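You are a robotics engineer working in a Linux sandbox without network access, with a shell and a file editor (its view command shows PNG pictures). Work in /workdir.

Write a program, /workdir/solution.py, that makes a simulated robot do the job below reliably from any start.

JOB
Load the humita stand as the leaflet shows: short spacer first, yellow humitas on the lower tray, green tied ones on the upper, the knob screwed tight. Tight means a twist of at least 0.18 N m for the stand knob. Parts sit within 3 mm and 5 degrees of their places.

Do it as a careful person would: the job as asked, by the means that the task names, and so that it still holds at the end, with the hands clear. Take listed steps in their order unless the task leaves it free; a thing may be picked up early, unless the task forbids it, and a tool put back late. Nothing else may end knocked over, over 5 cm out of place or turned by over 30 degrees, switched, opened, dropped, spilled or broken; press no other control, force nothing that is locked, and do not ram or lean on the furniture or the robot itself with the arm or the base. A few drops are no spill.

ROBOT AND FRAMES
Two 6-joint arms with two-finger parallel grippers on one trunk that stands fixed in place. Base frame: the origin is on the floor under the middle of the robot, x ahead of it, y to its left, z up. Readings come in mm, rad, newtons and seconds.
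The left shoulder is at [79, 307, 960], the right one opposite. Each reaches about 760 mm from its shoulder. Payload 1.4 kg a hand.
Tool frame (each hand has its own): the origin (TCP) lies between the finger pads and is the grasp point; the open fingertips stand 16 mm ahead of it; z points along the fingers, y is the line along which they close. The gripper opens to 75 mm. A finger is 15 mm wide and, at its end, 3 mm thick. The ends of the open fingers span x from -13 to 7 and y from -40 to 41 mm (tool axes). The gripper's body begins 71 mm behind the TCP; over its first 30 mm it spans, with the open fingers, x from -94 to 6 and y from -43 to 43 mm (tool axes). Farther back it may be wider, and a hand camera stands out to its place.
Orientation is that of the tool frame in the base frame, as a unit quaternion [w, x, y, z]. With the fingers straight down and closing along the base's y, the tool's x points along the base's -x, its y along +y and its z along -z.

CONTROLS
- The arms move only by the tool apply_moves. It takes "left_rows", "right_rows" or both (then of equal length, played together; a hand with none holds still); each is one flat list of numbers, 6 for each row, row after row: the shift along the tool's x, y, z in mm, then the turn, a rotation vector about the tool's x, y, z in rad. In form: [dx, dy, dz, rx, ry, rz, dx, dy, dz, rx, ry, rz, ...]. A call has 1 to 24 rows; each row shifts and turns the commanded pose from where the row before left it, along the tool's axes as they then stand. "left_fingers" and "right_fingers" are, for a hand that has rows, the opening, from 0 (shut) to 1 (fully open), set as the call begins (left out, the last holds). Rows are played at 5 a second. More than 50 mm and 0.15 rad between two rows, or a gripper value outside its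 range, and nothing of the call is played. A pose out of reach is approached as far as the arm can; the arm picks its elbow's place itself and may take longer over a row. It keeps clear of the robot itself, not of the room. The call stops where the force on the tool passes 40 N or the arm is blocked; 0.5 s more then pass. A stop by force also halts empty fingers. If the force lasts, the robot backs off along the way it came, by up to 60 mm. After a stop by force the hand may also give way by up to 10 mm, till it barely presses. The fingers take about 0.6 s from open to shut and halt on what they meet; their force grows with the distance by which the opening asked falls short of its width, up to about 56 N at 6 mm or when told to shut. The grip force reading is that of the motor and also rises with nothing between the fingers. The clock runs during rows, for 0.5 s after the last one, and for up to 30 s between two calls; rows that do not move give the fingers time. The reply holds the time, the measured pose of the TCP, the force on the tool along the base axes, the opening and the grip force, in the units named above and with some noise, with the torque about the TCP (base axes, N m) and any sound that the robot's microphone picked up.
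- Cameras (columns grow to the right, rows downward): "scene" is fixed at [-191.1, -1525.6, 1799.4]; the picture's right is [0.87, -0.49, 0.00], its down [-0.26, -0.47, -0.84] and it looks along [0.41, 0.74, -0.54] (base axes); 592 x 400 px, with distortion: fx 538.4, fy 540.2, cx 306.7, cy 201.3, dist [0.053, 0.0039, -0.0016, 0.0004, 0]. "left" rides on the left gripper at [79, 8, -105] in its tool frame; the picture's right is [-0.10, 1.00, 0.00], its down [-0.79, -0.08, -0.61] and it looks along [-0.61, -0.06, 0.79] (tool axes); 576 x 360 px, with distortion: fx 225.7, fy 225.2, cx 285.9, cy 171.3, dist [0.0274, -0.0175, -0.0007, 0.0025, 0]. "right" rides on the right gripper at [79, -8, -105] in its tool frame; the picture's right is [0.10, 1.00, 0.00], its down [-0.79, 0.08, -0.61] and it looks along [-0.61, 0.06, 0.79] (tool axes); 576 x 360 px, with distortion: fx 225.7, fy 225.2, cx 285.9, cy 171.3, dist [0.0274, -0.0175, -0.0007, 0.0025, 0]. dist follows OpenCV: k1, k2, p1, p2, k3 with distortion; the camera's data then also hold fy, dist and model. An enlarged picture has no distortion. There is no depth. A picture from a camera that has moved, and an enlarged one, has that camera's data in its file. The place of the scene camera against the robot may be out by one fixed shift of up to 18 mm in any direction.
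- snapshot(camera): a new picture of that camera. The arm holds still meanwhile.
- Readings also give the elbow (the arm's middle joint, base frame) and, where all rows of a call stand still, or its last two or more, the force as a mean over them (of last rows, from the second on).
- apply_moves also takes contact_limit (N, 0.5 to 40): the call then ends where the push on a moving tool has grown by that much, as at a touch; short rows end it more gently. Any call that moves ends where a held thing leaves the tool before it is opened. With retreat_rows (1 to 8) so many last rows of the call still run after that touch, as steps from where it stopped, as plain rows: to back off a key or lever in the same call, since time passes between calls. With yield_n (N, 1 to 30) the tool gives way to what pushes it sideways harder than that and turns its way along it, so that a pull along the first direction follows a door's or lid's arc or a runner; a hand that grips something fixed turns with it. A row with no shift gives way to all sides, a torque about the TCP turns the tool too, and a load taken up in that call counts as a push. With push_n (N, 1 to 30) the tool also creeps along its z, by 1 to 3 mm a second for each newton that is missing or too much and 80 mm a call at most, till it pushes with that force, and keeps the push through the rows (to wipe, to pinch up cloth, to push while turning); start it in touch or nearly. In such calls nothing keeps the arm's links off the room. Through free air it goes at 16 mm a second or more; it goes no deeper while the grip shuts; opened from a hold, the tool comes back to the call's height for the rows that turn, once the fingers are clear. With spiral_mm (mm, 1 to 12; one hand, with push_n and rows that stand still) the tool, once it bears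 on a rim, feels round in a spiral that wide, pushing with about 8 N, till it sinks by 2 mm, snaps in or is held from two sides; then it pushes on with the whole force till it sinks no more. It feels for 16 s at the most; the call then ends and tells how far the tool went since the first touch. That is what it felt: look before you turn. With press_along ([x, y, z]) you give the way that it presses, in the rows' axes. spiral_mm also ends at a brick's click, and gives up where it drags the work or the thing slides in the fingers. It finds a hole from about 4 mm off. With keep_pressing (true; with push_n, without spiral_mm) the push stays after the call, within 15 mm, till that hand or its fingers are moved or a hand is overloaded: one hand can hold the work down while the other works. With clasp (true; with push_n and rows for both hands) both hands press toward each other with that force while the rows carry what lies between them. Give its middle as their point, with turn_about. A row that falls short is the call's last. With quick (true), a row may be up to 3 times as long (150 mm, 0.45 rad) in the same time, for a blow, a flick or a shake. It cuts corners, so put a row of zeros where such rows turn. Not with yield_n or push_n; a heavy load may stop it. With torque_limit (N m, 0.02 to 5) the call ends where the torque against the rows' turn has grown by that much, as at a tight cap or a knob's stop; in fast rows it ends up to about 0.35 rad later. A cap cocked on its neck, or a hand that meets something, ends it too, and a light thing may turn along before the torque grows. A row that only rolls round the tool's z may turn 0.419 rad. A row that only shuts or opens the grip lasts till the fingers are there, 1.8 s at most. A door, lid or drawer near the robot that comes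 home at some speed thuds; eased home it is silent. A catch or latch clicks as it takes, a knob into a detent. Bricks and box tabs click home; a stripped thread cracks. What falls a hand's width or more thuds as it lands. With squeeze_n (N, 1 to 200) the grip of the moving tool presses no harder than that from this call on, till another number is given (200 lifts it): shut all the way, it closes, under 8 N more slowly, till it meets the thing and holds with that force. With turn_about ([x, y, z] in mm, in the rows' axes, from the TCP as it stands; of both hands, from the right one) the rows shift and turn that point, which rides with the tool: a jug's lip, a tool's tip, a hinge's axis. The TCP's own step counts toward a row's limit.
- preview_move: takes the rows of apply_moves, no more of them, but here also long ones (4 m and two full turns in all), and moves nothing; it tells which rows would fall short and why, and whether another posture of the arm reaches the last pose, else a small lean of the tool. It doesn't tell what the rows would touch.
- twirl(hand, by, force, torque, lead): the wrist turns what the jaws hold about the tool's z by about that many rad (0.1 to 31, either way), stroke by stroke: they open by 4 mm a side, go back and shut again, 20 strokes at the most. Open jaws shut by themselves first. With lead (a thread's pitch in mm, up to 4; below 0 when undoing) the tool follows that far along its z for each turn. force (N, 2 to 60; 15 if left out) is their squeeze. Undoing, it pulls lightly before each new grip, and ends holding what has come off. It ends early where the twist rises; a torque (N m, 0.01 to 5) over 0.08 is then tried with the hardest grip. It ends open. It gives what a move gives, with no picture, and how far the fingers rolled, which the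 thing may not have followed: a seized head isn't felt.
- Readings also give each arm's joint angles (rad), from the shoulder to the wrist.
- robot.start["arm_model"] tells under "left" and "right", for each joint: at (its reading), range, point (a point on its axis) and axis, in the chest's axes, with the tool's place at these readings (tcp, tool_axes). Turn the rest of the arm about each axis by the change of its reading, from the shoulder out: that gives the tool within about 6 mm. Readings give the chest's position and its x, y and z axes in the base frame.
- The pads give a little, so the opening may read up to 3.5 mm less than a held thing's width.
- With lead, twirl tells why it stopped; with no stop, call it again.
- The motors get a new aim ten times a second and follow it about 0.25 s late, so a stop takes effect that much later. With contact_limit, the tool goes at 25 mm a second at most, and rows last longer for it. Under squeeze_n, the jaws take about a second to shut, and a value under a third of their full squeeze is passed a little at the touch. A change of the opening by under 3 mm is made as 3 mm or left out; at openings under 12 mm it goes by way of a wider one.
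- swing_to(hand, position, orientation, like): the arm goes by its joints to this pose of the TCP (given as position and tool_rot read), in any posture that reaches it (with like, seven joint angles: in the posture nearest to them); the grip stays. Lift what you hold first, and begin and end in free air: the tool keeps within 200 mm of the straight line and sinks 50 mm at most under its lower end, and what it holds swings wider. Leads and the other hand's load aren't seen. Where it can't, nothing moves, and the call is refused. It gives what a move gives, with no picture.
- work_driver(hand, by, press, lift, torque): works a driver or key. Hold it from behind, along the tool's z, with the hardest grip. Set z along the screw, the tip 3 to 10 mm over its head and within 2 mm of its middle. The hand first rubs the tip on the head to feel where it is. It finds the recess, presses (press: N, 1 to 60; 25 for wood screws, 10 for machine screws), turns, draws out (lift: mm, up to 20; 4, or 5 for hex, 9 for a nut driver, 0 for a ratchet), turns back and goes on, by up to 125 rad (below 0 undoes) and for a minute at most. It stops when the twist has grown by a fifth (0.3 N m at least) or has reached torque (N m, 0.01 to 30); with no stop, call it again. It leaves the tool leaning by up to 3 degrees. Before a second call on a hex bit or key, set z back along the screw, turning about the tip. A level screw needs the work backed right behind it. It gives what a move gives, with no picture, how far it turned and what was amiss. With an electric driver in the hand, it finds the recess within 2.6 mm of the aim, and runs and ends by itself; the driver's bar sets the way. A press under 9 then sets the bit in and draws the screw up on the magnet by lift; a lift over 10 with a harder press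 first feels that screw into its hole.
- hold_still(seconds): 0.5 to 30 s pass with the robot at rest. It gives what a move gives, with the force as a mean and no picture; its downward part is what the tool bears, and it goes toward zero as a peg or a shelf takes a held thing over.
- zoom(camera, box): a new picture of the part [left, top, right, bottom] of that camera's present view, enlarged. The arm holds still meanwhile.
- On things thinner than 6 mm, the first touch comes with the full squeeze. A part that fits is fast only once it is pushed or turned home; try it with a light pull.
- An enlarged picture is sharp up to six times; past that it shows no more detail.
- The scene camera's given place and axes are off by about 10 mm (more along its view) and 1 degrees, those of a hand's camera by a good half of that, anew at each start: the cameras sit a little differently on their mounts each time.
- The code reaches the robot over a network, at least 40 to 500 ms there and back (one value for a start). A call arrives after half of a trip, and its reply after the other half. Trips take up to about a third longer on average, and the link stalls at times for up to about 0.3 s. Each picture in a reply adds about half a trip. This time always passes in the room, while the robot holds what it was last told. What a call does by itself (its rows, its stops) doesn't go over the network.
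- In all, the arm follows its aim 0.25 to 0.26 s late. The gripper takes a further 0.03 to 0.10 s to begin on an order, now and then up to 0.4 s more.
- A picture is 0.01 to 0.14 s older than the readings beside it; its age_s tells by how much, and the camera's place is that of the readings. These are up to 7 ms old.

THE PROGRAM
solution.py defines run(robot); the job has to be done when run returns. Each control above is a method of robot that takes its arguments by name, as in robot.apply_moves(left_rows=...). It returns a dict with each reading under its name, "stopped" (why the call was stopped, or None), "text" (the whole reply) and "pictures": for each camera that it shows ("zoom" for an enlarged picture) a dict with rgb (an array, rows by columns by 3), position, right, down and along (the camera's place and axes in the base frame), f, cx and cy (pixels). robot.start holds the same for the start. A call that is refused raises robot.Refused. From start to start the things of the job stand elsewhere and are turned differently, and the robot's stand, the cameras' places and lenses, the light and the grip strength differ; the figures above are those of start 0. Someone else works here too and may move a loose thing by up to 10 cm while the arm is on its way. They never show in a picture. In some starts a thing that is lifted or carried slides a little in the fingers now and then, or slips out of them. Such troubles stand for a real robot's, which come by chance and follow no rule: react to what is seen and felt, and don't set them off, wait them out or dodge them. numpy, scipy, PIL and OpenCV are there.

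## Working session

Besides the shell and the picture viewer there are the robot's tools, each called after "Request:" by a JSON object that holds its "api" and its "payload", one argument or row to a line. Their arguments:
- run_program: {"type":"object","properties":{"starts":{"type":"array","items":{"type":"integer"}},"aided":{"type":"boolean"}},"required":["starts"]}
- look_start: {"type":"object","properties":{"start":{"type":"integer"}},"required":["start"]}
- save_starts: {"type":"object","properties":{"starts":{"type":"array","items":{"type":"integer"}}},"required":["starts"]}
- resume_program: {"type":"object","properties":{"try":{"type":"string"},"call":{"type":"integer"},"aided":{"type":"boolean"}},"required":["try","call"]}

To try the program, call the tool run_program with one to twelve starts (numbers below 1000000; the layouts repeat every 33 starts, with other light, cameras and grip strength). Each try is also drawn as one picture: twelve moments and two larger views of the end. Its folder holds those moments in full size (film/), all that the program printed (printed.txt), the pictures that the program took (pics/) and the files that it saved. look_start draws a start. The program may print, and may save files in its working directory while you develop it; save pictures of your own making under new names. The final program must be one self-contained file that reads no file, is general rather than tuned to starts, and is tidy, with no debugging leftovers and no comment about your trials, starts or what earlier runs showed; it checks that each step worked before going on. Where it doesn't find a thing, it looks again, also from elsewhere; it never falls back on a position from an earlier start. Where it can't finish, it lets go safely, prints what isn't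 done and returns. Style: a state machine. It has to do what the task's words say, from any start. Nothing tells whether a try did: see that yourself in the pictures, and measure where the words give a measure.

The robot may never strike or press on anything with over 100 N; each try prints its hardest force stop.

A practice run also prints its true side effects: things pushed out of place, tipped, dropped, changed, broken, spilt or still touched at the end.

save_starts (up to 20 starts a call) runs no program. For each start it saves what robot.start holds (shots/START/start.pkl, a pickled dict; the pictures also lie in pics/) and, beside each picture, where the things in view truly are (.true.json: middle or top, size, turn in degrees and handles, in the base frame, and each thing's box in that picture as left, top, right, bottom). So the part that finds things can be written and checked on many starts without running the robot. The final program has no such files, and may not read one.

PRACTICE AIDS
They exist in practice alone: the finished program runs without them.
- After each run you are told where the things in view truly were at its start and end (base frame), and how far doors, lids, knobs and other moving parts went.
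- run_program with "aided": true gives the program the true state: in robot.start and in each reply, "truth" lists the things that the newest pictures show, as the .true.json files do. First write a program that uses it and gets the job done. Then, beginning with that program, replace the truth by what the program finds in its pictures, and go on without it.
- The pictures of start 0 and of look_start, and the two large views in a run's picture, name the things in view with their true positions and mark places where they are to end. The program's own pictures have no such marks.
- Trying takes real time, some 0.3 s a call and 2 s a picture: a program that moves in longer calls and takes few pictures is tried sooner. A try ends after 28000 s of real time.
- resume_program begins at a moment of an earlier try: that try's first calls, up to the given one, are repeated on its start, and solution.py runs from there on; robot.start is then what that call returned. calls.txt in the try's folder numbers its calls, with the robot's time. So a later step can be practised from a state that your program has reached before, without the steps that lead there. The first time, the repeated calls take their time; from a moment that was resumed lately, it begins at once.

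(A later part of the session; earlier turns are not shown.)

```bash
cd /workdir; cat src/p4* src/p5*
```

```text
# ---------------------------------------------------------------- things, and the room they take

ROD_TOP = 146.0
HUMITAS = ('yellow humita', 'green humita')
SPACERS = ('short spacer', 'long spacer')
SMALL = HUMITAS + SPACERS + ('knob',)
# Upright prisms with rounded corners: half length, half width, radius, height.
SHAPES = {'foot': [(0, 0, 70, 10), (0, 0, 7.5, ROD_TOP)], 'tray': [(0, 0, 119, 11), (0, 0, 14, 30)],
          'short spacer': [(0, 0, 12, 22)], 'long spacer': [(0, 0, 12, 36)], 'knob': [(0, 0, 18, 33)],
          'yellow humita': [(35, 12, 10, 25)], 'green humita': [(35, 12, 10, 25)], 'board': [(160, 52.5, 0, 6)]}
POCKETS = spin(2, np.arange(4) * np.pi / 2) @ upright(74.5, 0, TRAY_FLOOR, np.pi / 2)
FENCES = [(0, -26, 30, 1.25), (0, 26, 30, 1.25), (-48.5, 0, 1.25, 15), (48.5, 0, 1.25, 15)]     # middle, half sizes
TABLE_PRISM = (0, 0, 0, 5000, 5000, 0, TABLE)
BODY_PRISMS = [(0, 0, 0, 150, 435, 0, 855), (60, 300, 0, 0, 0, 55, 990), (60, -300, 0, 0, 0, 55, 990)]


class Thing:
    """A loose thing; its pose has the origin in the middle of its underside."""

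    def __init__(self, kind, T):
        self.kind, self.pose = kind, T
        self.height = SHAPES[kind][-1][3]
        self.grasp = None       # the tool's pose in the thing's frame, while it is held
        self.fitted = False     # whether it has its place on the stand
        self.layings = 0        # how often it has been laid in a pocket
        self.drift = np.zeros(3)        # how far from the pocket's middle it has ended, in sum

    @property
    def xy(self):
        return self.pose[:2, 3]

    def prisms(self, T=None):
        """Rows of x, y, yaw, half length, half width, radius, top."""
        T = self.pose if T is None else T
        return [(T[0, 3], T[1, 3], yaw_of(T), a, b, r, T[2, 3] + h) for a, b, r, h in SHAPES[self.kind]]

    @property
    def on_table(self):
        return self.pose[2, 3] < TABLE + 10

    def rim(self, z=0.0, grow=0.0):
        """Points round its footprint, in its own frame."""
        a, b, r, _ = SHAPES[self.kind][0]
        points = ring(r + grow + 1e-3, z, 12 if r < 30 else 36) @ spin(2, 0.01)[:3, :3]
        points[:, :2] += np.sign(points[:, :2]) * (a, b)
        return np.vstack([points, (points + np.roll(points, 1, 0)) / 2]) if a else points

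    def hull(self, margin=0.0, T=None):
        """Points round its body, in the base frame."""
        points = np.vstack([self.rim(0, margin), self.rim(min(self.height, 36), margin)])
        return apply(self.pose if T is None else T, points)

    def underside(self):
        """Spheres (x, y, z, radius) that stand for it while it is carried."""
        rim = self.rim()
        scales = np.arange(1, 0, -20 / norm(rim[0]))
        points = np.vstack([rim * s for s in scales])
        return np.c_[points, np.zeros(len(points))]


def side_gap(x, y, prism):
    """Level distance of points from a prism; negative inside."""
    px, py, yaw, length, width, radius = map(float, prism[:6])
    dx, dy = x - px, y - py
    if not length:
        return np.sqrt(dx * dx + dy * dy) - radius
    c, s = float(np.cos(yaw)), float(np.sin(yaw))
    u, v = np.abs(dx * c + dy * s) - length, np.abs(dy * c - dx * s) - width
    return np.sqrt(np.maximum(u, 0) ** 2 + np.maximum(v, 0) ** 2) + np.minimum(np.maximum(u, v), 0) - radius


def side_gaps(points, prisms):
    """Level distance of each point from the nearest prism."""
    x, y = (np.array(points[..., k], 'f4') for k in range(2))
    return functools.reduce(np.minimum, (side_gap(x, y, prism) for prism in prisms), np.full(x.shape, np.inf, 'f4'))


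def gaps(points, prisms, far=100.0):
    """Distance of each point from the nearest prism, as far as it is less than far."""
    x, y, z = (np.array(points[..., k], 'f4') for k in range(3))
    least, low, high = np.full(x.shape, far, 'f4'), (x.min(), y.min()), (x.max(), y.max())
    lowest = z.min()
    for prism in prisms:
        if (lowest < prism[6] + far and norm(np.clip(prism[:2], low, high) - prism[:2])
                < np.hypot(prism[3], prism[4]) + prism[5] + far):
            side, above = side_gap(x, y, prism), z - float(prism[6])
            least = np.minimum(least, np.sqrt(np.maximum(side, 0) ** 2 + np.maximum(above, 0) ** 2)
                               + np.minimum(np.maximum(side, above), 0))
    return least


def sphere_gap(spheres, prisms):
    """Least gap between a set of spheres and the prisms."""
    return (gaps(spheres, prisms) - spheres[..., 3]).min(-1)


def hidden(eye, points, prisms):
    """Whether the line of sight from an eye to each point passes through one of the prisms."""
    way = eye[..., None, :] - points
    return gaps(points[:, None] + np.geomspace(0.003, 0.9, 60)[:, None] * way[..., None, :], prisms, 2).min(-1) < 1


def carry(T, spheres):
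    centres = apply(T, spheres[:, :3])
    return np.concatenate([centres, np.broadcast_to(spheres[:, 3:], centres.shape[:-1] + (1,))], -1)


# A finger's cross-sections: z, its edge at -x, its thickness.
FINGER = np.array([(16, -13, 3), (8, -17, 5), (0, -23, 7), (-10, -31, 10), (-20, -40, 13), (-35, -55, 17),
                   (-50, -70, 21), (-62, -94, 23)], float)


def finger_points(opening, side):
    return np.array([(x, side * (opening / 2 + y), z) for z, back, thick in FINGER
                     for x, y in ((7, 0), (7, thick), ((7 + back) / 2, thick), (back, thick / 2), (back, 0))])


@functools.lru_cache(64)
def hand_spheres(side, opening):
    fingers = np.vstack([finger_points(opening, 1), finger_points(opening, -1)])
    body = [(x, y, -78, 15) for x in (-82, -57, -32, -7) for y in (-30, -10, 10, 30)]
    motor = [(-44, 0, z, 30) for z in (-110, -140)]
    camera = [(x, 4 * SIGN[side], -122, 9) for x in (5, 25, 45, 62)] + [(90, 8 * SIGN[side], -121, 19)]
    return np.vstack([np.c_[fingers, np.zeros(len(fingers))], body, motor, camera])


def arm_spheres(side, T, opening):
    """Spheres that cover hand, wrist and forearm at these tool poses."""
    frames = chain(side, inverse(side, T))
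    return np.concatenate([carry(T, hand_spheres(side, opening)),
                           carry(frames[4], np.array([(-55, 0, 0, 36), (0, 0, 0, 36), (55, 0, 0, 36)], float)),
                           carry(frames[2], np.array([(0, 0, z, 42) for z in (100, 150, 200, FORE)]))], -2)


def body_gap(side, q):
    """Gap between the hand and the robot's own body, as the robot reckons it from its readings."""
    return sphere_gap(carry(forward(side, q), hand_spheres(side, 75)[-17:]), BODY_PRISMS)


class World:
    """What is known of the table: its things and how far back it is free."""

    def __init__(self, things=(), back=520.0, corners=None):
        self.things, self.back, self.corners = list(things), back, corners

    def changed(self, without=(), plus=()):
        """A world to plan in, with some things taken away and others added."""
        return World([t for t in self.things if t not in without] + list(plus), self.back, self.corners)

    def inside_table(self, points):
        """How far points lie inside the table top's edges."""
        along = np.roll(self.corners, -1, 0) - self.corners
        inward = along[:, ::-1] * (1, -1) / norm(along, axis=1, keepdims=True)
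        inward *= np.sign(((self.corners.mean(0) - self.corners) * inward).sum(1, keepdims=True))
        return (points[..., :2] @ inward.T - (self.corners * inward).sum(1)).min(-1)

    def support(self, kind, T):
        """Height at which a thing rests here, and whether it lies aslant on a board's edge."""
        boards, tray = [b.prisms()[0] for b in self.of('board')], self.top_tray()
        if tray and kind in SMALL and norm(T[:2, 3] - tray.xy) < 112 and T[2, 3] > TABLE + 20:
            return apply(tray.pose, apply(inv(tray.pose), T[:3, 3]) * (1, 1, 0) + TRAY_FLOOR * UP)[2], True
        if kind == 'board' or not boards:
            return TABLE, False
        rim = Thing(kind, T).rim(grow=-4)
        share = (side_gaps(apply(T, np.vstack([rim, 0.6 * rim, 0.3 * rim])), boards) < 0).mean()
        if kind not in HUMITAS:
            return TABLE + 6 * (share > 0.5), False
        return TABLE + min(6, 40 * share, 2.5 + 6 * share), 0 < share < 0.7

    def of(self, *kinds):
        return [t for t in self.things if t.kind in kinds]

    def loose(self, *kinds):
        return [t for t in self.of(*kinds) if not t.fitted]

    @property
    def begun(self):
        return any(t.fitted for t in self.things)

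    def on_stand(self):
        return [t for t in self.things if t.kind == 'foot' or not t.on_table]

    def top_tray(self):
        return max((t for t in self.of('tray') if t.fitted), key=lambda t: t.pose[2, 3], default=None)

    def move_stand(self, T):
        """Give the foot a new pose, and all that it carries with it."""
        move = T @ inv(self.of('foot')[0].pose)
        for thing in self.on_stand():
            thing.pose = move @ thing.pose

    def move_top_tray(self, T):
        """Give the top tray a new pose; the stand beneath shifts with it, and what lies on it also turns."""
        tray = self.top_tray()
        self.move_stand(shift(*T[:2, 3] - tray.xy) @ self.of('foot')[0].pose)
        move, floor = T @ inv(tray.pose), tray.pose[2, 3] - 10
        for thing in [tray] + [t for t in self.of(*HUMITAS) if t.pose[2, 3] > floor]:
            thing.pose = move @ thing.pose

    def prisms(self, without=()):
        room = [TABLE_PRISM, *BODY_PRISMS, (self.back + 525, 0, 0, 500, 2000, 0, TABLE + 70),
                (self.back + 560, 0, 0, 500, 2000, 0, 1500)]
        return room + [p for t in self.things if t not in without for p in t.prisms()]

    def clearance(self, arm, T, opening, without=(), held=None):
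        """Least gap between the arm, with what it holds, and everything else."""
        spheres = arm_spheres(arm.side, T, opening)
        if held:
            spheres = np.concatenate([spheres, carry(T @ inv(held.grasp), held.underside())], -2)
        return sphere_gap(spheres, self.prisms(tuple(without) + (held,)))

    def raised(self, arm, T, z):
        """T at another height, drawn toward the shoulder as far as the arm needs."""
        inward = (shoulder(arm.side) - T[:3, 3]) * (1, 1, 0)
        poses = shift(*(np.arange(0, 260, 6.0) * inward[:, None] / norm(inward))) @ shift(z=z - T[2, 3]) @ T
        elbow = arm.cal.joints(poses)[:, 2]
        return poses[np.argmax(elbow > min(Q_MIN[2] + 0.1, max(arm.cal.joints(T)[2], Q_MIN[2]) - 0.02))]

    def route(self, arm, T, margin=16.0):
        """Joint waypoints to T: up, across and down, as low as is safe."""
        start, width = arm.tool, max(arm.width, arm.opening)
        ends = self.clearance(arm, np.array([start, T]), width, held=arm.held)
        across = np.r_[np.zeros(4), np.ones(24), np.zeros(5)][:, None]
        for z in np.arange(min(start[2, 3], T[2, 3]), 1120, 15):
            a, b = self.raised(arm, start, max(z, start[2, 3])), self.raised(arm, T, max(z, T[2, 3]))
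            q = arm.cal.joints(np.array([start + (a - start) * k / 5 for k in range(1, 6)]
                                        + [b + (T - b) * k / 5 for k in range(6)]))
            path = np.clip(np.vstack([q[:4], np.linspace(q[4], q[5], 24), q[6:]]), Q_MIN - 0.02, Q_MAX + 0.02)
            poses = arm.cal.tool(path)
            way = norm(poses[:, None, :3, 3] - [start[:3, 3], T[:3, 3]], axis=2)
            need = np.minimum(margin, (ends - 1.5 + 0.5 * way * across).min(1))
            if (self.clearance(arm, poses, width, held=arm.held) > need).all():
                return path
        raise Trouble('no free way for the %s arm' % arm.side)

    def barriers(self, T):
        """Prisms of the fences, the hub and the rod, if they may hide a part of a thing at this pose."""
        tray = self.top_tray()
        if not tray or T[2, 3] < tray.pose[2, 3] - 10:
            return []
        fences = [(*apply(P, (x, y, 0))[:2], yaw_of(P), a, b, 0, apply(P, (x, y, 8))[2])
                  for P in tray.pose @ POCKETS for x, y, a, b in FENCES]
        return fences + [t.prisms()[-1] for t in [tray] + self.of('foot') if norm(t.xy - T[:2, 3]) > 20]

    def viewpoint(self, arm, target, distance, steep, turn=0.0, without=(), spread=15.0):
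        """Tool pose from which the camera sees a point above the fingers, and the cost of that compromise.

        Best is the given distance and elevation, from the side of the shoulder turned by turn."""
        bearing = heading(target - shoulder(arm.side))
        far, rise, side, ahead = grid(distance * np.array([0.8, 1, 1.25, 1.6]), deg(np.arange(20, 81, 10)),
                                      deg(np.arange(-75, 76, 15)), deg([11, 18, 25]))
        turned = pointing(bearing + side, np.pi / 2 - rise - ahead)
        eye = target - far[:, None] * np.c_[np.cos(rise) * np.cos(bearing + side),
                                            np.cos(rise) * np.sin(bearing + side), -np.sin(rise)]
        poses = shift(*(eye - apply(turned, [arm.cal.mount[:3, 3]])[:, 0]).T) @ turned
        q = arm.cal.joints(poses)
        cost = (np.abs(np.log(far / distance)) * 2 + np.abs(rise - steep) * 2 + np.abs(side - turn) * 1.5
                + np.abs(ahead - deg(18)) + norm(q - arm.q, axis=1) * 0.15 + 100 * (joint_room(q) < 0.05)
                + 100 * (body_gap(arm.side, q) < 15))
        best = np.argsort(cost)[:120]
        points = target + ring(spread, 0, 8)
        seen = apply(inv(poses[best] @ arm.cal.mount), points)
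        prisms = [p for t in self.things if t not in without for p in t.prisms()] + BODY_PRISMS
        lost = hidden(eye[best], points, prisms) | (seen[..., 1] < -0.7 * seen[..., 2])
        cost = cost[best] + 100 * (self.clearance(arm, poses[best], 75, held=arm.held) < 20) + 4 * lost.mean(1)
        return poses[best[cost.argmin()]], cost.min()
# ---------------------------------------------------------------- colours and outlines

def ramp(x, zero, one):
    return np.clip((x - zero) / (one - zero), 0, 1)


def log_colours(rgb):
    """Red and blue against green, and the green itself, as logarithms."""
    red, green, blue = np.moveaxis(np.log(cv2.GaussianBlur(rgb.astype('f4'), (0, 0), 0.7) + 4), -1, 0)
    return np.dstack([red - green, blue - green, green])


def table_colour(views):
    """Log colours of the table's teal top, which all other colours are measured against."""
    c = np.vstack([log_colours(v.rgb)[::3, ::3].reshape(-1, 3) for v in views])
    tealness = c[:, 1] - c[:, 0]
    return np.median(c[(tealness > 0.7 * np.percentile(tealness, 90)) & (c[:, 2] > 3.6)], 0)


def hand_mask(view):
    """Where the picture shows the hand itself, or something else that is known to bar the view."""
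    body = np.c_[tuple(grid((-94, 8), (-47, 47), (-92, -58)))]
    hand = [apply(view.tool, p) for p in (finger_points(view.width, 1), finger_points(view.width, -1), body)]
    mask = np.zeros(view.rgb.shape[:2], 'u1')
    for points in hand + view.screens:
        points = points[view.depth(points) > 5]
        if len(points):
< truncated lines 294-321 >
..., borderValue=np.nan)


def outline(view, cloud, count=70):
    """Points along the silhouette of a convex cloud, with outward normals across the line of sight."""
    uv = view.project(cloud)
    first = cv2.convexHull(uv.astype('f4'), returnPoints=False)[:, 0]
    second = np.roll(first, -1)
    length = norm(uv[second] - uv[first], axis=1)
    ends = np.cumsum(length)
    marks = (np.arange(count) + 0.5) / count * ends[-1]
    k = np.searchsorted(ends, marks)
    edge = cloud[second[k]] - cloud[first[k]]
    points = cloud[second[k]] - edge * ((ends[k] - marks) / length[k])[:, None]
    normals = np.cross(edge, points - view.eye)
    normals *= np.sign(((points - cloud.mean(0)) * normals).sum(1, keepdims=True))
    return points, normals / (norm(normals, axis=1, keepdims=True) + 1e-9)


def find_edges(view, image, points, normals, reach):
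    """Along each normal: where the image falls most steeply, and by how much (not a number if unseen)."""
    half = max(0.5, 1.3 * view.depth(points).mean() / view.f, reach / 8)
    along = np.arange(-reach - half, reach + half * 1.01, half / 3)
    profile = sample(view, image, points[:, None] + along[:, None] * normals[:, None])
    fall, along = profile[:, :-6] - profile[:, 6:], along[3:-3]
    seen = np.isfinite(fall[:, np.abs(along) < min(reach, 2.5) + half / 3]).all(1) & ~(profile > 0.7).all(1)
    fall = np.nan_to_num(fall)
    best = (fall * np.exp(-0.5 * (along / reach) ** 2)).argmax(1)
    share = np.maximum(fall, 0) ** 2 * (np.abs(along - along[best, None]) < 1.4 * half) + 1e-9
    return (share * along).sum(1) / share.sum(1), np.where(seen, fall[np.arange(len(best)), best], np.nan)


def fit_outline(views, parts, T, spread, reach=6.0, barriers=(), slack=0.35):
    """Move a model till its outlines lie on the pictures' edges.

    parts: (cloud in the model's frame, layer, +1 if that layer lies inside the outline, else -1).
    spread: how far the pose may be off, along and about the model's axes.
    barriers: prisms that may stand before the model.
    Returns the pose, the share of the visible outline that an edge bears out, and the visible share."""
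    start, x, spread = T, np.zeros(6), np.array(spread, float)
    for reach in np.maximum(reach * np.array([1, 0.8, 0.5, 0.3, 0.2, 0.2]), 3 * slack):
        rows, offsets, falls, doubts = [], [], [], []
        for view, (cloud, name, sign) in itertools.product(views, parts):
            points, normals = outline(view, apply(T, cloud))
            offset, fall = find_edges(view, layer(view, name), points, sign * normals, reach)
            local = normals @ T[:3, :3] * sign
            rows.append(np.c_[local, np.cross(apply(inv(T), points), local)])
            offsets.append(offset)
            falls.append(np.where(hidden(view.eye, points, barriers), np.nan, fall))
            doubts.append(np.hypot(slack, 0.002 * view.depth(points)))
        A, b, fall, doubt = (np.concatenate(v) for v in (rows, offsets, falls, doubts))
        strength, step = ramp(np.nan_to_num(fall), 0.12, 0.4), np.zeros(6)
        for width in reach * np.array([1, 0.6, 0.4, 0.3]):
            w = strength / (1 + ((b - A @ step) / np.maximum(width, 1.5 * doubt)) ** 2) ** 2 / doubt ** 2 / 6
            step = np.linalg.solve(A.T @ (A * w[:, None]) + np.diag(spread ** -2), A.T @ (w * b) - x / spread ** 2)
        x += step
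        T = start @ pose(x[:3], x[3:])
    seen = np.isfinite(fall)
    good = (strength > 0.3) & (np.abs(b - A @ step) < 2.5 * doubt)
    return T, good.sum() / max(seen.sum(), 1), seen.mean()


def slab(*levels):
    """Cloud of rounded rectangles, each given by half length, half width, corner radius and height."""
    a = deg(np.arange(0, 91, 22.5))
    return np.array([(sx * (l - r + r * np.cos(t)), sy * (w - r + r * np.sin(t)), z)
                     for l, w, r, z in levels for sx in (1, -1) for sy in (1, -1) for t in a])


# What each kind of thing shows to a camera.
HUMITA_SHAPE = slab((42.2, 13.5, 8, 0), (44.9, 17.1, 6.4, 1.5), (45, 19.9, 6.1, 4), (44.4, 22, 9, 8),
                    (43.4, 21, 5.5, 13), (40.8, 21.2, 12.6, 18), (35.8, 18.4, 13.7, 22), (16.7, 3.7, 3.7, 25))
OUTLINES = {'foot': [(ring(69.8, 9.5, 96), 'covered', 1)],
            'tray': [(ring(118, 8, 96), 'covered', 1)],
            'board': [(slab((160, 52.5, 1, 0), (160, 52.5, 1, 6)), 'wood', 1)],
            'knob': [(np.vstack([ring(17.6, 17), ring(17.6, 30), ring(15, 33)]), 'black', 1),
                     (np.vstack([ring(10.7, 0), ring(10.7, 17)]), 'black', 1)],
            'short spacer': [(ring(12.2, 22), 'steel', 1), (ring(7.6, 22), 'steel', -1)],
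            'long spacer': [(ring(12.2, 36), 'steel', 1), (ring(7.6, 36), 'steel', -1)],
            'yellow humita': [(HUMITA_SHAPE, 'yellow humita', 1)],
            'green humita': [(HUMITA_SHAPE, 'green humita', 1)]}
# Seen from above at a height: bands of distance from the footprint's edge, their layer and their weight.
LOOKS = {'foot': (9, [(-70, -4, 'covered', 1), (5, 18, 'covered', -1), (-70, -4, 'wood', -0.3)]),
         'tray': (5, [(-119, -6, 'steel', 1), (6, 24, 'steel', -0.5), (6, 24, 'covered', -0.5)]),
         'board': (6, [(-14, -2, 'wood', 1.4), (3, 14, 'wood', -1.4)]),
         'knob': (26, [(-18, -3, 'dark', 1), (8, 16, 'dark', -1)]),
         'short spacer': (22, [(-4, 0, 'steel', 1.3), (-12, -6, 'steel', -0.5), (3, 10, 'steel', -0.9)]),
         'long spacer': (36, [(-4, 0, 'steel', 1.3), (-12, -6, 'steel', -0.5), (3, 10, 'steel', -0.9)]),
         'yellow humita': (15, [(-22, -3, 'yellow humita', 1), (5, 12, 'yellow humita', -0.8)]),
         'green humita': (15, [(-22, -3, 'green humita', 1), (5, 12, 'green humita', -0.8)])}


class TopView:
    """Several pictures merged into maps of a part of the table, or of a tray's floor."""

    def __init__(self, views, low, high, cell=2.0, floor=TABLE):
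        self.views, self.cell, self.floor, self.maps, self.fits = views, cell, floor, {}, {}
        self.xs, self.ys = np.arange(low[0], high[0], cell), np.arange(low[1], high[1], cell)
        self.points = np.stack(np.meshgrid(self.xs, self.ys), -1).astype('f4')

    def map(self, name, height):
        if (name, height) not in self.maps:
            points = np.dstack([self.points, np.full(self.points.shape[:2], self.floor + height, 'f4')])
            total, weights = 0, 1e-4
            for view in self.views:
                values = sample(view, layer(view, name), points)
                weight = np.isfinite(values) * view.sharpness(points) ** 2
                total, weights = total + np.nan_to_num(values) * weight, weights + weight
            self.maps[name, height] = (total / weights).astype('f4')
        return self.maps[name, height]

    def likeness(self, kind):
        """For each cell: how much it looks like the middle of such a thing, and at which yaw."""
        if kind not in self.fits:
            (a, b, r, _), (height, bands) = SHAPES[kind][0], LOOKS[kind]
            cells = int((np.hypot(a, b) + r + 24) / self.cell)
            offsets = np.stack(np.meshgrid(*[np.arange(-cells, cells + 1) * self.cell] * 2), -1)
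            best, yaws = np.zeros((2,) + self.points.shape[:2], 'f4')
            for yaw in deg(np.arange(70, 111, 2) if kind == 'board' else np.arange(0, 180, 10) if a else [0]):
                away = side_gaps(offsets, [(0, 0, yaw, a, b, r)])
                kernels = {}
                for inner, outer, name, weight in bands:
                    band = (away >= inner) & (away <= outer)
                    kernels[name] = kernels.get(name, 0) + weight * band / band.sum()
                score = sum(cv2.filter2D(self.map(name, height), -1, kernel, borderType=cv2.BORDER_CONSTANT)
                            for name, kernel in kernels.items())
                yaws[score > best], best = yaw, np.maximum(score, best)
            self.fits[kind] = best, yaws
        return self.fits[kind]

    def candidates(self, kind, allowed, count):
        """Likely places of such a thing, the best first: (x, y, yaw, likeness)."""
        score, yaw = self.likeness(kind)
        score, places = score * allowed, []
        while len(places) < count and score.max() > 0.2:
            at = np.unravel_index(score.argmax(), score.shape)
            places.append(tuple(map(float, (*self.points[at], yaw[at], score[at]))))
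            score = score * (side_gaps(self.points, [places[-1][:3] + SHAPES[kind][0]]) > 6)
        return places

    def table_outline(self):
        """Corners of the table top, as far as it is seen."""
        bare = cv2.morphologyEx((self.map('bare', 0) > 0.8).astype('u1'), cv2.MORPH_OPEN, np.ones((7, 7)))
        _, labels, stats, _ = cv2.connectedComponentsWithStats(bare)
        largest = 1 + stats[1:, cv2.CC_STAT_AREA].argmax()
        return cv2.approxPolyDP(cv2.convexHull(self.points[labels == largest]), 5, True)[:, 0].astype(float)


def best_views(views, thing, count):
    """The pictures that show a thing most sharply."""
    points = apply(thing.pose, thing.rim(min(thing.height, 25)))[None]
    merits = [np.isfinite(sample(v, layer(v, 'bare'), points)).mean() ** 3 * v.sharpness(points).mean()
              for v in views]
    return [views[k] for k in np.argsort(merits)[::-1][:count] if merits[k] > 0.25 * max(merits)]


def measure(world, views, kind, T, reach=7.0):
    """Pose of a thing that rests on something near pose T, and how well the pictures bear it out."""
    for reach in (reach, 3.0):
        z, tipped = world.support(kind, T)
        T = upright(*T[:2, 3], z, yaw_of(T))
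        spread = [10, 10, 1.2 if tipped else 0.5, 0.15 if tipped else 0.01, 0.06 if tipped else 0.01,
                  0.3 if SHAPES[kind][0][0] else 1e-4]
        T, borne_out, visible = fit_outline(views, OUTLINES[kind], T, spread, reach, world.barriers(T))
    return T, borne_out * min(1, visible / 0.3)


def find_things(world, top, kind, count):
    """Up to count things of one kind that the world doesn't hold yet."""
    solid = [t.prisms()[0] for t in world.things if t.kind != 'board' and t.pose[2, 3] > top.floor - 3]
    allowed = side_gaps(top.points, solid + BODY_PRISMS) > 8
    if top.floor == TABLE:
        allowed &= world.inside_table(top.points) > 0
    else:
        allowed &= norm(top.points - world.top_tray().xy, axis=-1) < 112
    found = []
    for x, y, yaw, likeness in top.candidates(kind, allowed, count + 3) if count else ():
        guess = upright(x, y, top.floor, yaw)
        views = best_views(top.views, Thing(kind, guess), 4)
        if views:
            T, borne_out = measure(world, views, kind, guess)
            if borne_out > 0.45 and all(norm(T[:2, 3] - t.xy) > 20 for t, _ in found):
                found.append((Thing(kind, T), borne_out + likeness))
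    return [thing for thing, _ in sorted(found, key=lambda f: -f[1])[:count]]


# ---------------------------------------------------------------- the rod, and the spacers on it

ROD_SQUARE = 128.0


def rod_edges(eye, lowest):
    """Edges of the rod above a height that show from an eye in the foot's frame, as pairs of ends."""
    bearing = heading(eye)
    edges = [apply(spin(2, bearing), [(0, y, max(131, lowest + 2)), (0, y, 144)]) for y in (-4, 4)]
    tip, collar = ring(3, ROD_TOP, 16), apply(spin(2, bearing - np.pi / 2), ring(4, 144, 16)[1:8])
    edges += list(zip(tip, np.roll(tip, 1, 0))) + list(zip(collar, collar[1:]))
    for face in spin(2, np.arange(4) * np.pi / 2) if lowest < ROD_SQUARE else ():
        x, y, z = apply(inv(face), eye)
        lines = [[(5, 5, ROD_SQUARE), (5, 5, lowest)], [(5, 5, ROD_SQUARE), (4, 4, 130)]] if max(x, y) > 5 else []
        if 2 * x + z - ROD_SQUARE > 0.2 * norm([x, y]):
            lines += [[(5, -5, ROD_SQUARE), (5, 5, ROD_SQUARE)], [(4, -4, 130), (4, 4, 130)]]
        edges += [apply(face, line) for line in lines]
    return np.array(edges)


def spacer_edges(eye, height):
    """Edges of a spacer that show from an eye in its frame: its flanks and both rims of its top."""
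    edges = [[(0, y, 2), (0, y, height)] for y in (-12, 12)]
    for rim in (ring(12, height, 24), ring(7.5, height, 24)):
        edges += [(a, b) for a, b in zip(rim, np.roll(rim, 1, 0)) if a[0] > 0 or min(abs(a[1]), abs(b[1])) > 5]
    return apply(spin(2, heading(eye)), edges)


def match_edges(views, T, edges, yaws=np.zeros(1), reach=4.0):
    """Pose of a small model near T, trying the given changes of yaw, and how clearly its edges showed.

    edges(eye) gives the model's edges as pairs of ends, for an eye in the model's frame."""
    model = edges(apply(inv(T), views[0].eye))
    cell, half, middle = 0.125, 36.0, apply(T, (0, 0, (model[..., 2].min() + model[..., 2].max()) / 2))
    axis, span = np.arange(-half, half, cell), int(reach / cell)
    scores, planes = [], []
    for view in views:
        plane = shift(*middle - view.eye) @ view.camera
        image = view.flatten(np.log(view.rgb.astype('f4') + 10), plane, axis, axis, (np.nan,) * 3)
        dx, dy = (cv2.Sobel(cv2.GaussianBlur(image, (0, 0), 1.4), cv2.CV_32F, *order) for order in ((1, 0), (0, 1)))
        maps = []
        for a in np.arange(12) * np.pi / 12:
            across = norm(dy * np.cos(a) - dx * np.sin(a), axis=2) - norm(dx * np.cos(a) + dy * np.sin(a), axis=2)
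            maps.append(np.nan_to_num(across / (np.abs(across) + 0.3)))
        votes = np.zeros((len(yaws), 2 * span + 1, 2 * span + 1), 'f4')
        for k, F in enumerate(T @ spin(2, yaws)):
            ends = view.project(apply(F, edges(apply(inv(F), view.eye)))) - view.project(middle)
            for a, b in np.clip(ends * view.depth(middle) / view.f, reach + 1 - half, half - reach - 1):
                count = int(norm(b - a) / 0.6) + 1
                edge = maps[int(round(heading(b - a) / np.pi * 12)) % 12]
                for x, y in np.round((a + np.outer(np.arange(count) + 0.5, b - a) / count + half) / cell).astype(int):
                    votes[k] += (edge[y - span:y + span + 1, x - span:x + span + 1] - 0.1) * norm(b - a) / count
        scores.append(votes)
        planes.append(plane)
    total = sum(votes.max((1, 2)) for votes in scores)
    best = total.argmax()
    rows, offsets = [UP / 0.4, (0.1, 0, 0), (0, 0.1, 0)], [0, 0, 0]
    for votes, plane, view in zip(scores, planes, views):
        y, x = np.unravel_index(votes[best].argmax(), votes[best].shape)
        ray = (middle - view.eye) / view.depth(middle)
        for k, offset in enumerate(((x - span) * cell, (y - span) * cell)):
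            rows.append((plane[:3, k] - plane[:3, 2] * (ray @ plane[:3, k])) / 0.3)
            offsets.append(offset / 0.3)
    near = np.maximum(total - 0.9 * total[best], 0) * (np.abs(wrap(yaws - yaws[best], np.pi / 2)) < deg(8)) + 1e-9
    yaw = yaws[best] + np.average(wrap(yaws - yaws[best], np.pi / 2), weights=near)
    move = np.linalg.lstsq(np.array(rows), offsets, rcond=None)[0]
    return shift(*move) @ T @ spin(2, yaw), total[best] / len(views) / norm(np.diff(model, axis=1), axis=2).sum()
```

```bash
cd /workdir; cat src/p6*
```

```text
# ---------------------------------------------------------------- planning

PINCH = np.array([-1.0, 0.0, 9.0])      # the middle of the fingertips' pads
# Width between the fingers, height of their lowest corner, squeeze, weight, preferred tilt.
Grip = collections.namedtuple('Grip', 'width corner squeeze weight tilt')
GRIPS = {'foot': Grip(10, 96, 60, 9.5, 40), 'tray': Grip(27, 9, 60, 3.1, 42),
         'short spacer': Grip(24, 5, 30, 0.4, 42), 'long spacer': Grip(24, 13, 30, 0.6, 25),
         'knob': Grip(35, 15, 30, 0.3, 25),
         'yellow humita': Grip(44, 7.5, 4.5, 0.8, 10), 'green humita': Grip(44, 7.5, 4.5, 0.8, 10)}
# The leaflet's order, with the height at which each part sits on the stand.
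STEPS = [('short spacer', 14.0), ('tray', 36.0), ('yellow humita', 36.0 + TRAY_FLOOR), ('long spacer', 66.0),
         ('tray', 102.0), ('green humita', 102.0 + TRAY_FLOOR), ('knob', 132.0)]
THREAD_PITCH, THREAD_LENGTH = 1.25, 7.5
KNOB_FACE = deg(36)     # from one flat of the knob's head to the next
NEVER = 1000.0
TRAYS_APART = 252.0     # from here on, one tray can pass another
Transfer = collections.namedtuple('Transfer', 'cost arm thing grasp target')


def level(T):
    return upright(T[0, 3], T[1, 3], T[2, 3], yaw_of(T))


def turns(kind):
    """The turns about the vertical that leave such a thing looking the same."""
    count = 2 if kind in HUMITAS else 4 if kind in ('foot', 'tray') else 24
    return spin(2, np.arange(count) * 2 * np.pi / count)


def lean(grasp):
    """How far the fingers lean from the vertical of the thing that they hold."""
    return np.arctan2(-grasp[..., 2, 0], -grasp[..., 2, 2])


def lane(a, b, radius):
    """The prism that a disc sweeps on its way between two places."""
    return (*(a + b) / 2, heading(b - a), norm(b - a) / 2, 0, radius, 0)


def over_rod(seat):
    """The pose at which a part that is to sit here waits above the rod's tip."""
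    return shift(z=TABLE + ROD_TOP + 7 - seat[..., 2, 3]) @ seat


def release_pose(kind, seat, grasp):
    """How far a part can be lowered on the rod before the rod's tip nears the hand's body."""
    tilt = lean(grasp)
    free = (64 - 5 * np.abs(np.sin(tilt))) / np.maximum(np.cos(tilt), 0.1)
    pinch = grasp[..., 2, :3] @ PINCH + grasp[..., 2, 3]
    return shift(z=np.maximum(0, TABLE + ROD_TOP - free - pinch - seat[..., 2, 3])) @ seat


def reach_cost(arm, T):
    """How awkward tool poses are for an arm."""
    q = arm.cal.joints(T)
    room = np.delete(np.minimum(q - Q_MIN, Q_MAX - q), 2, -1).min(-1)
    elbow, body = q[..., 2], body_gap(arm.side, q)
    return (np.maximum(0, 1.0 - elbow) ** 2 * 4 + np.maximum(0, Q_MIN[2] + 0.05 - elbow) * 25
            + np.maximum(0, 0.2 - room) ** 2 * 15 + 0.15 * q[..., 4] ** 2 + 0.05 * q[..., 5] ** 2
            + np.maximum(0, 25 - body) ** 2 / 200
            + NEVER * ((room < 0.02) | (elbow < 0.38) | (elbow > Q_MAX[2] - 0.1) | (body < 8)))


def crowding_cost(world, arm, T, opening):
    """How near the arm comes to other things, at these tool poses and on its way down to them."""
    spheres = arm_spheres(arm.side, T, opening)
    flat = [TABLE_PRISM] + [t.prisms()[0] for t in world.of('board', 'tray', 'foot')]
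    tall = [p for p in world.prisms() if p not in flat + BODY_PRISMS]
    fingers = 10 * len(FINGER)
    tips, rest = sphere_gap(spheres[..., :fingers, :], flat), sphere_gap(spheres[..., fingers:, :], flat)
    others = np.minimum(sphere_gap(spheres, tall), rest)
    return np.maximum(0, 14 - others) ** 2 / 60 + NEVER * ((others < 3) | (tips < 0.5))


def openings(kind):
    """Openings for taking a thing: the usual one and a close one."""
    return GRIPS[kind].width + 20, GRIPS[kind].width + 9


def grasp_of(kind, azimuth, tilt):
    """The tool's pose in a thing's frame, with the fingers' lowest corner at the height that suits the thing."""
    height = GRIPS[kind].corner + 7 * np.cos(tilt) + np.where(tilt > 0, 8, -12) * np.sin(tilt)
    return shift(z=height) @ pointing(azimuth, tilt) @ shift(*-PINCH)


def grasps(world, arm, thing):
    """The grasps by which an arm can take a thing from where it is, with their costs."""
    grip, frame = GRIPS[thing.kind], level(thing.pose)
    count = 2 if thing.kind in HUMITAS else 24
    azimuth, tilt, extra = grid(np.arange(count) * 2 * np.pi / count,
                                deg(np.arange(-20, 71 if thing.kind == 'foot' else 61, 5)), [0, 3.5])
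    options = shift(z=extra) @ grasp_of(thing.kind, azimuth, tilt)
    cost = reach_cost(arm, frame @ options) + ((tilt - deg(grip.tilt)) / deg(35)) ** 2 * 0.5 + 0.15 * extra
    if thing.kind == 'foot':
        cost += 0.8 * np.abs(wrap(azimuth, np.pi / 2))
    options, cost = options[cost < NEVER], cost[cost < NEVER]
    if len(cost):
        others = world.changed([thing])
        wide, close = (crowding_cost(others, arm, frame @ options, opening) for opening in openings(thing.kind))
        cost += np.minimum(wide, close + 0.7)
    return options[cost < NEVER], cost[cost < NEVER]


def best_placing(world, arm, thing, options, cost, targets, on_rod=False):
    """The cheapest of these grasps together with one of the target poses, or None."""
    targets = (np.reshape(targets, (-1, 1, 4, 4)) @ turns(thing.kind)).reshape(-1, 4, 4)
    which, where = grid(np.arange(len(options)), np.arange(len(targets)))
    toward = (targets[where, :3, :3] @ options[which, :3, 1:2])[..., 0]
    ahead = np.cross(targets[where, :3, 3] - shoulder(arm.side), toward)[:, 2] > -150
    which, where = which[ahead], where[ahead]
    if not len(which):
        return None
    low = high = targets[where]
    if on_rod:
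        low, high = release_pose(thing.kind, low, options[which]), over_rod(low)
    else:
        high = shift(z=15) @ low
    cost = cost[which] + np.maximum(reach_cost(arm, low @ options[which]), reach_cost(arm, high @ options[which]))
    order = np.argsort(cost)[:150]
    order = order[cost[order] < NEVER]
    if not len(order):
        return None
    stack = [t for t in world.of('foot', 'tray', *SPACERS) if on_rod and norm(t.xy - targets[0, :2, 3]) < 10]
    cost = cost[order] + crowding_cost(world.changed([thing] + stack), arm,
                                       shift(z=4) @ low[order] @ options[which[order]], openings(thing.kind)[1])
    best = order[cost.argmin()]
    return Transfer(cost.min(), arm, thing, options[which[best]], targets[where[best]]) if cost.min() < NEVER else None


def widest_turn(world, arm, centre, grasp):
    """The longest clockwise turn that an arm can give the knob with this grasp, as its first and last yaw."""
    yaws = deg(np.arange(360, -360, -4.0))
    poses = centre @ spin(2, yaws) @ grasp
    q = arm.cal.joints(poses)
    room = np.delete(np.minimum(q - Q_MIN, Q_MAX - q), 2, -1).min(-1)
    good = ((room > 0.1) & (q[:, 2] > 0.7) & (body_gap(arm.side, q) > 20)
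            & (world.clearance(arm, poses, 56, without=world.of('knob', 'foot')) > 8))
    run = max((list(run) for ok, run in itertools.groupby(range(len(yaws)), good.__getitem__) if ok),
              key=len, default=[len(yaws) // 2])
    return yaws[run[0]], yaws[run[-1]]


def knob_strokes(world, arms, centre):
    """The arm and grasp that turn the knob best, the yaw at which a stroke begins, and how far it goes."""
    options = []
    for arm, tilt in itertools.product(arms, np.arange(5, 51, 5)):
        grasp = grasp_of('knob', 0.0, deg(tilt))
        first, last = widest_turn(world, arm, centre, grasp)
        stroke = min(4, (first - last + 0.01) // KNOB_FACE) * KNOB_FACE
        merit = stroke + 0.1 * min(first - last - stroke, 0.7) - 0.006 * abs(tilt - GRIPS['knob'].tilt)
        options.append((merit, arm, grasp, (first + last + stroke) / 2, stroke))
    best = max(options, key=lambda option: option[0])
    if not best[-1]:
        raise Trouble('no arm can turn the knob')
    return best[1:]


def cheapest(transfers):
    return min(filter(None, transfers), key=lambda t: t.cost, default=None)


def direct(world, arms, thing, targets, on_rod=False):
    """The best way to bring a thing to one of the targets in one go, or None."""
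    return cheapest(best_placing(world, arm, thing, *grasps(world, arm, thing), targets, on_rod) for arm in arms)


def free_places(world, thing, keep_out):
    """Poses at which a thing could be put down, with the room round each."""
    yaws = deg(np.arange(0, 180, 15)) if thing.kind in HUMITAS else [0.0]
    x, y, yaw = grid(np.arange(200, world.back, 15.0), np.arange(-660, 661, 15.0), yaws)
    near = np.hypot(x - 60, np.abs(y) - 300)
    keep = (near > 230) & (near < 640) & (world.inside_table(np.c_[x, y]) > 30)
    places = upright(x[keep], y[keep], TABLE, yaw[keep])
    rim = apply(places, thing.rim()[::2])
    solid = [p for t in world.things if t is not thing and t.kind != 'board' for p in t.prisms()[:1]]
    room = np.minimum(side_gaps(rim, solid + keep_out).min(1), world.inside_table(rim).min(1) + 5)
    room = np.minimum(room, side_gaps(places[:, :2, 3], solid + keep_out))
    boards = side_gaps(rim, [b.prisms()[0] for b in world.of('board')] + BODY_PRISMS)
    on_board = boards.max(1) < (2 if thing.kind in HUMITAS else -5)
    places[on_board, 2, 3] += 6
    good = (room > 14) & (on_board | (boards.min(1) > 7))
    return places[good], room[good]


def set_aside(world, arms, thing, keep_out, onward):
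    """The best way to put a thing down elsewhere; onward(thing) is the cost of going on from there."""
    places, room = free_places(world, thing, keep_out)
    holds = {arm: grasps(world, arm, thing) for arm in arms}
    found = []
    for first, second in itertools.product([arm for arm in arms if len(holds[arm][1])], arms):
        guess = np.maximum(0, 35 - room) / 15 + norm(places[:, :2, 3] - thing.xy, axis=1) / 500
        for arm in (first, second):
            way = places[:, :2, 3] - shoulder(arm.side)[:2]
            askew = wrap(yaw_of(places) - heading(way), np.pi) * (thing.kind in HUMITAS)
            guess += np.maximum(0, norm(way, axis=1) + 70 * askew ** 2 - 480) ** 2 / 6000 + 0.2 * askew ** 2
        for _ in range(6):
            if not len(guess) or guess.min() > 12:
                break
            k = guess.argmin()
            transfer = best_placing(world, first, thing, *holds[first], places[k])
            if transfer:
                cost = transfer.cost + max(0, 35 - room[k]) / 15 + norm(places[k, :2, 3] - thing.xy) / 500
                found.append(transfer._replace(cost=cost + onward(Thing(thing.kind, transfer.target))))
            guess[norm(places[:, :2, 3] - places[k, :2, 3], axis=1) < 40] = NEVER
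    best = cheapest(found)
    return best if best and best.cost < NEVER else None


DETOUR = 3.0        # what one more transfer is worth


class Plan:
    """Chooses each next transfer for a stand that is to be loaded at a given spot."""

    def __init__(self, world, arms, spot):
        self.world, self.arms, self.spot = world, arms, spot

    def step(self):
        """The index of the leaflet's step that is due; one past the last when all parts are on."""
        needed = collections.Counter()
        for k, (kind, _) in enumerate(STEPS):
            needed[kind] += 4 if kind in HUMITAS else 1
            if sum(t.fitted for t in self.world.of(kind)) < needed[kind]:
                return k
        return len(STEPS)

    def due(self):
        """The kind of part that is to go on next, or None."""
        return STEPS[self.step()][0] if self.step() < len(STEPS) else None

    def targets(self, kind):
        """The free places on the stand for the next thing of this kind."""
        trays = sorted((t for t in self.world.of('tray') if t.fitted), key=lambda t: t.pose[2, 3])
        height = [z for k, z in STEPS if k == kind][len(trays) if kind == 'tray' else 0]
        if kind not in HUMITAS:
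            return np.array([self.spot @ shift(z=height)])
        tier = HUMITAS.index(kind)
        tray = level(trays[tier].pose) if tier < len(trays) else self.spot @ shift(z=height - TRAY_FLOOR)
        return np.array([T for T in tray @ POCKETS
                         if all(norm(t.xy - T[:2, 3]) > 30 for t in self.world.of(kind) if t.fitted)])

    def world_for(self, kind):
        """The world with as much of the stand as will be there when such a thing is due."""
        stand = [Thing('foot', self.spot)]
        if kind not in ('short spacer', 'tray'):
            stand.append(Thing('tray', self.spot @ shift(z=116 if kind in ('green humita', 'knob') else 52)))
        return self.world.changed(self.world.on_stand(), stand)

    def keep_out(self, kind):
        """Where such a thing may not lie: at the stand's spot, and on the foot's way there."""
        return [(*self.spot[:2, 3], 0, 0, 0, 85 if kind == 'short spacer' else 125, 0)] + [
            lane(foot.xy, self.spot[:2, 3], 80) for foot in self.world.loose('foot')]

    def onward(self, thing, source):
        """The cost of taking a thing from its place to the stand, when its turn has come."""
        holds = [(arm, *grasps(self.world_for(thing.kind).changed([source]), arm, thing)) for arm in self.arms]
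        costs = []
        for target in self.targets(thing.kind):
            transfer = cheapest(best_placing(World(back=self.world.back), arm, thing, options, cost, target,
                                             thing.kind not in HUMITAS) for arm, options, cost in holds)
            costs.append(transfer.cost if transfer else NEVER)
        if any(len(cost) for _, _, cost in holds) and min(costs) >= NEVER:
            return 3 * DETOUR
        return min(costs)

    def aside(self, thing, keep_out=()):
        return set_aside(self.world, self.arms, thing, self.keep_out(thing.kind) + list(keep_out),
                         lambda moved: self.onward(moved, thing))

    def in_the_way(self):
        """Things that lie where the stand will be, or that could not be taken once it is there."""
        found = []
        for thing in self.world.loose(*SMALL):
            if side_gaps(apply(thing.pose, thing.rim()), self.keep_out(thing.kind)).min() < 5:
                found.append(thing)
            else:
                alone = self.world_for(thing.kind).changed(self.world.loose(*SMALL))
                now = self.world.changed(self.world.loose(*SMALL))
                later, sooner = (min(grasps(w, arm, thing)[1].min(initial=NEVER) for arm in self.arms)
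                                 for w in (alone, now))
                if later > sooner + 2 * DETOUR:
                    found.append(thing)
        return found

    def within_reach(self, thing, without=()):
        return any(len(grasps(self.world.changed(without), arm, thing)[1]) for arm in self.arms)

    def unblock(self, things):
        """Set aside a neighbour that keeps the hand from one of these things."""
        for thing in things:
            neighbours = [t for t in self.world.loose(*SMALL) if t is not thing and norm(t.xy - thing.xy) < 260]
            if self.within_reach(thing) or not self.within_reach(thing, neighbours):
                continue
            for group in itertools.chain(*(itertools.combinations(neighbours, count) for count in (1, 2))):
                if self.within_reach(thing, group):
                    transfer = cheapest(self.aside(t, [(*thing.xy, 0, 0, 0, 200, 0)]) for t in group)
                    if transfer:
                        return transfer
        raise Trouble('no way to move the ' + things[0].kind)

    def bring(self, things, targets):
        """The next transfer that brings one of these things to a target, and whether it gets there."""
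        kind = things[0].kind
        on_rod = kind not in HUMITAS
        best = cheapest(direct(self.world, self.arms, t, targets, on_rod) for t in things)
        if best and best.cost < 2 * DETOUR:
            return best, True

        def onward(thing, source):
            transfer = direct(self.world.changed([source]), self.arms, thing, targets, on_rod)
            return transfer.cost if transfer else NEVER

        relay = cheapest(set_aside(self.world, self.arms, t, self.keep_out(kind), lambda moved: onward(moved, t))
                         for t in things)
        if best and (not relay or best.cost < relay.cost + DETOUR):
            return best, True
        return relay or self.unblock(things), False

    def placing_foot(self):
        """The next transfer toward having the foot at its spot, and whether it is that last one."""
        things = sorted(self.in_the_way(), key=lambda t: t.xy[0])
        if things:
            return next(filter(None, map(self.aside, things)), None) or self.unblock(things), False
        foot, = self.world.of('foot')
        transfer = direct(self.world, self.arms, foot, self.spot)
        return (transfer, True) if transfer else (self.unblock([foot]), False)

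    def loading(self):
        """The next transfer toward the leaflet's step that is due, and whether it ends on the stand."""
        kind = self.due()
        targets, things = self.targets(kind), self.world.loose(kind)
        for thing in self.world.loose(*SMALL):
            if not thing.on_table and thing.kind == kind:
                return self.bring([thing], targets[norm(targets[:, :2, 3] - thing.xy, axis=1).argmin()])
            if not thing.on_table:
                return self.aside(thing) or self.unblock([thing]), False
        if not things:
            raise Trouble('cannot find the ' + kind)
        away = [min(norm(T[:3, 3] - shoulder(arm.side)) for arm in self.arms) for T in targets]
        beneath = [t for t in things if kind == 'tray' and norm(t.xy - self.spot[:2, 3]) < TRAYS_APART]
        return self.bring(beneath or things, targets[np.argmax(away)])


def rehearse(world, arms, spot, limit):
    """The cost of the whole job with the stand at this spot, as far as it stays under a limit."""
    world = World([copy.copy(t) for t in world.things], world.back, world.corners)
    plan, total = Plan(world, arms, spot), 0.0
    if not world.loose('foot'):
        world.move_stand(spot)
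    try:
        while total < limit and plan.due():
            transfer, arrives = plan.placing_foot() if world.loose('foot') else plan.loading()
            transfer.thing.pose, transfer.thing.fitted = transfer.target, arrives
            total += transfer.cost + DETOUR
    except Trouble:
        pass
    return NEVER - plan.step() if plan.due() else total


def stand_spots(world, arms):
    """Spots for the stand, the most promising first."""
    x, y = grid(np.arange(250, world.back, 8.0), np.arange(-640, 641, 8.0))
    xy = np.c_[x, y]
    away = np.array([norm(xy - shoulder(arm.side)[:2], axis=1) for arm in arms])
    trays = np.sort(np.array([norm(xy - t.xy, axis=1) for t in world.of('tray')]), 0)
    good = (world.inside_table(xy) > 80) & (trays[0] > 205) & (trays[1] > 255) & (away.min(0) < 600)
    xy, away = xy[good], away[:, good]
    ways = np.linspace(xy, world.of('foot')[0].xy, 12, endpoint=False)
    good = side_gaps(ways, [t.prisms()[0] for t in world.of('board', 'tray')]).min(0) > 78
    xy, away, ways = xy[good], away[:, good], ways[:, good]
    guess = (np.maximum(0, away.min(0) - 440) ** 2 + np.maximum(0, 400 - away.min(0)) ** 2) / 900
    for thing in world.of(*SMALL, 'tray'):
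        far = np.array([norm(thing.xy - shoulder(arm.side)[:2]) for arm in arms])[:, None]
        limits = (580, 540) if thing.kind in HUMITAS else (700, 630)
        relayed = ((far > limits[0]) | (away > limits[1])).all(0)
        apart = side_gaps(ways, thing.prisms()[:1])
        blocking = ((apart[0] < 130) | (apart.min(0) < 85)) & (thing.kind != 'tray')
        guess += (relayed | blocking) * DETOUR * (4 if thing.kind == 'tray' else 1.5)
    while len(guess) and guess.min() < NEVER:
        k = guess.argmin()
        bearings = np.array([heading(xy[k] - shoulder(arm.side)[:2]) for arm in arms])
        share = np.exp(-np.maximum(0, away[:, k] - away[:, k].min()) / 60)
        yield upright(*xy[k], TABLE, np.angle((share * np.exp(4j * bearings)).sum()) / 4 + np.pi / 4)
        guess[norm(xy - xy[k], axis=1) < 45] = NEVER


def choose_spot(world, arms):
    best, least = None, NEVER + 1
    for count, spot in enumerate(itertools.islice(stand_spots(world, arms), 12)):
        if count > 3 and least < NEVER / 2:
            break
        cost = rehearse(world, arms, spot, min(least, 130))
        if cost < least:
            best, least = spot, cost
    if best is None:
        raise Trouble('no room for the stand')
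    return best
```

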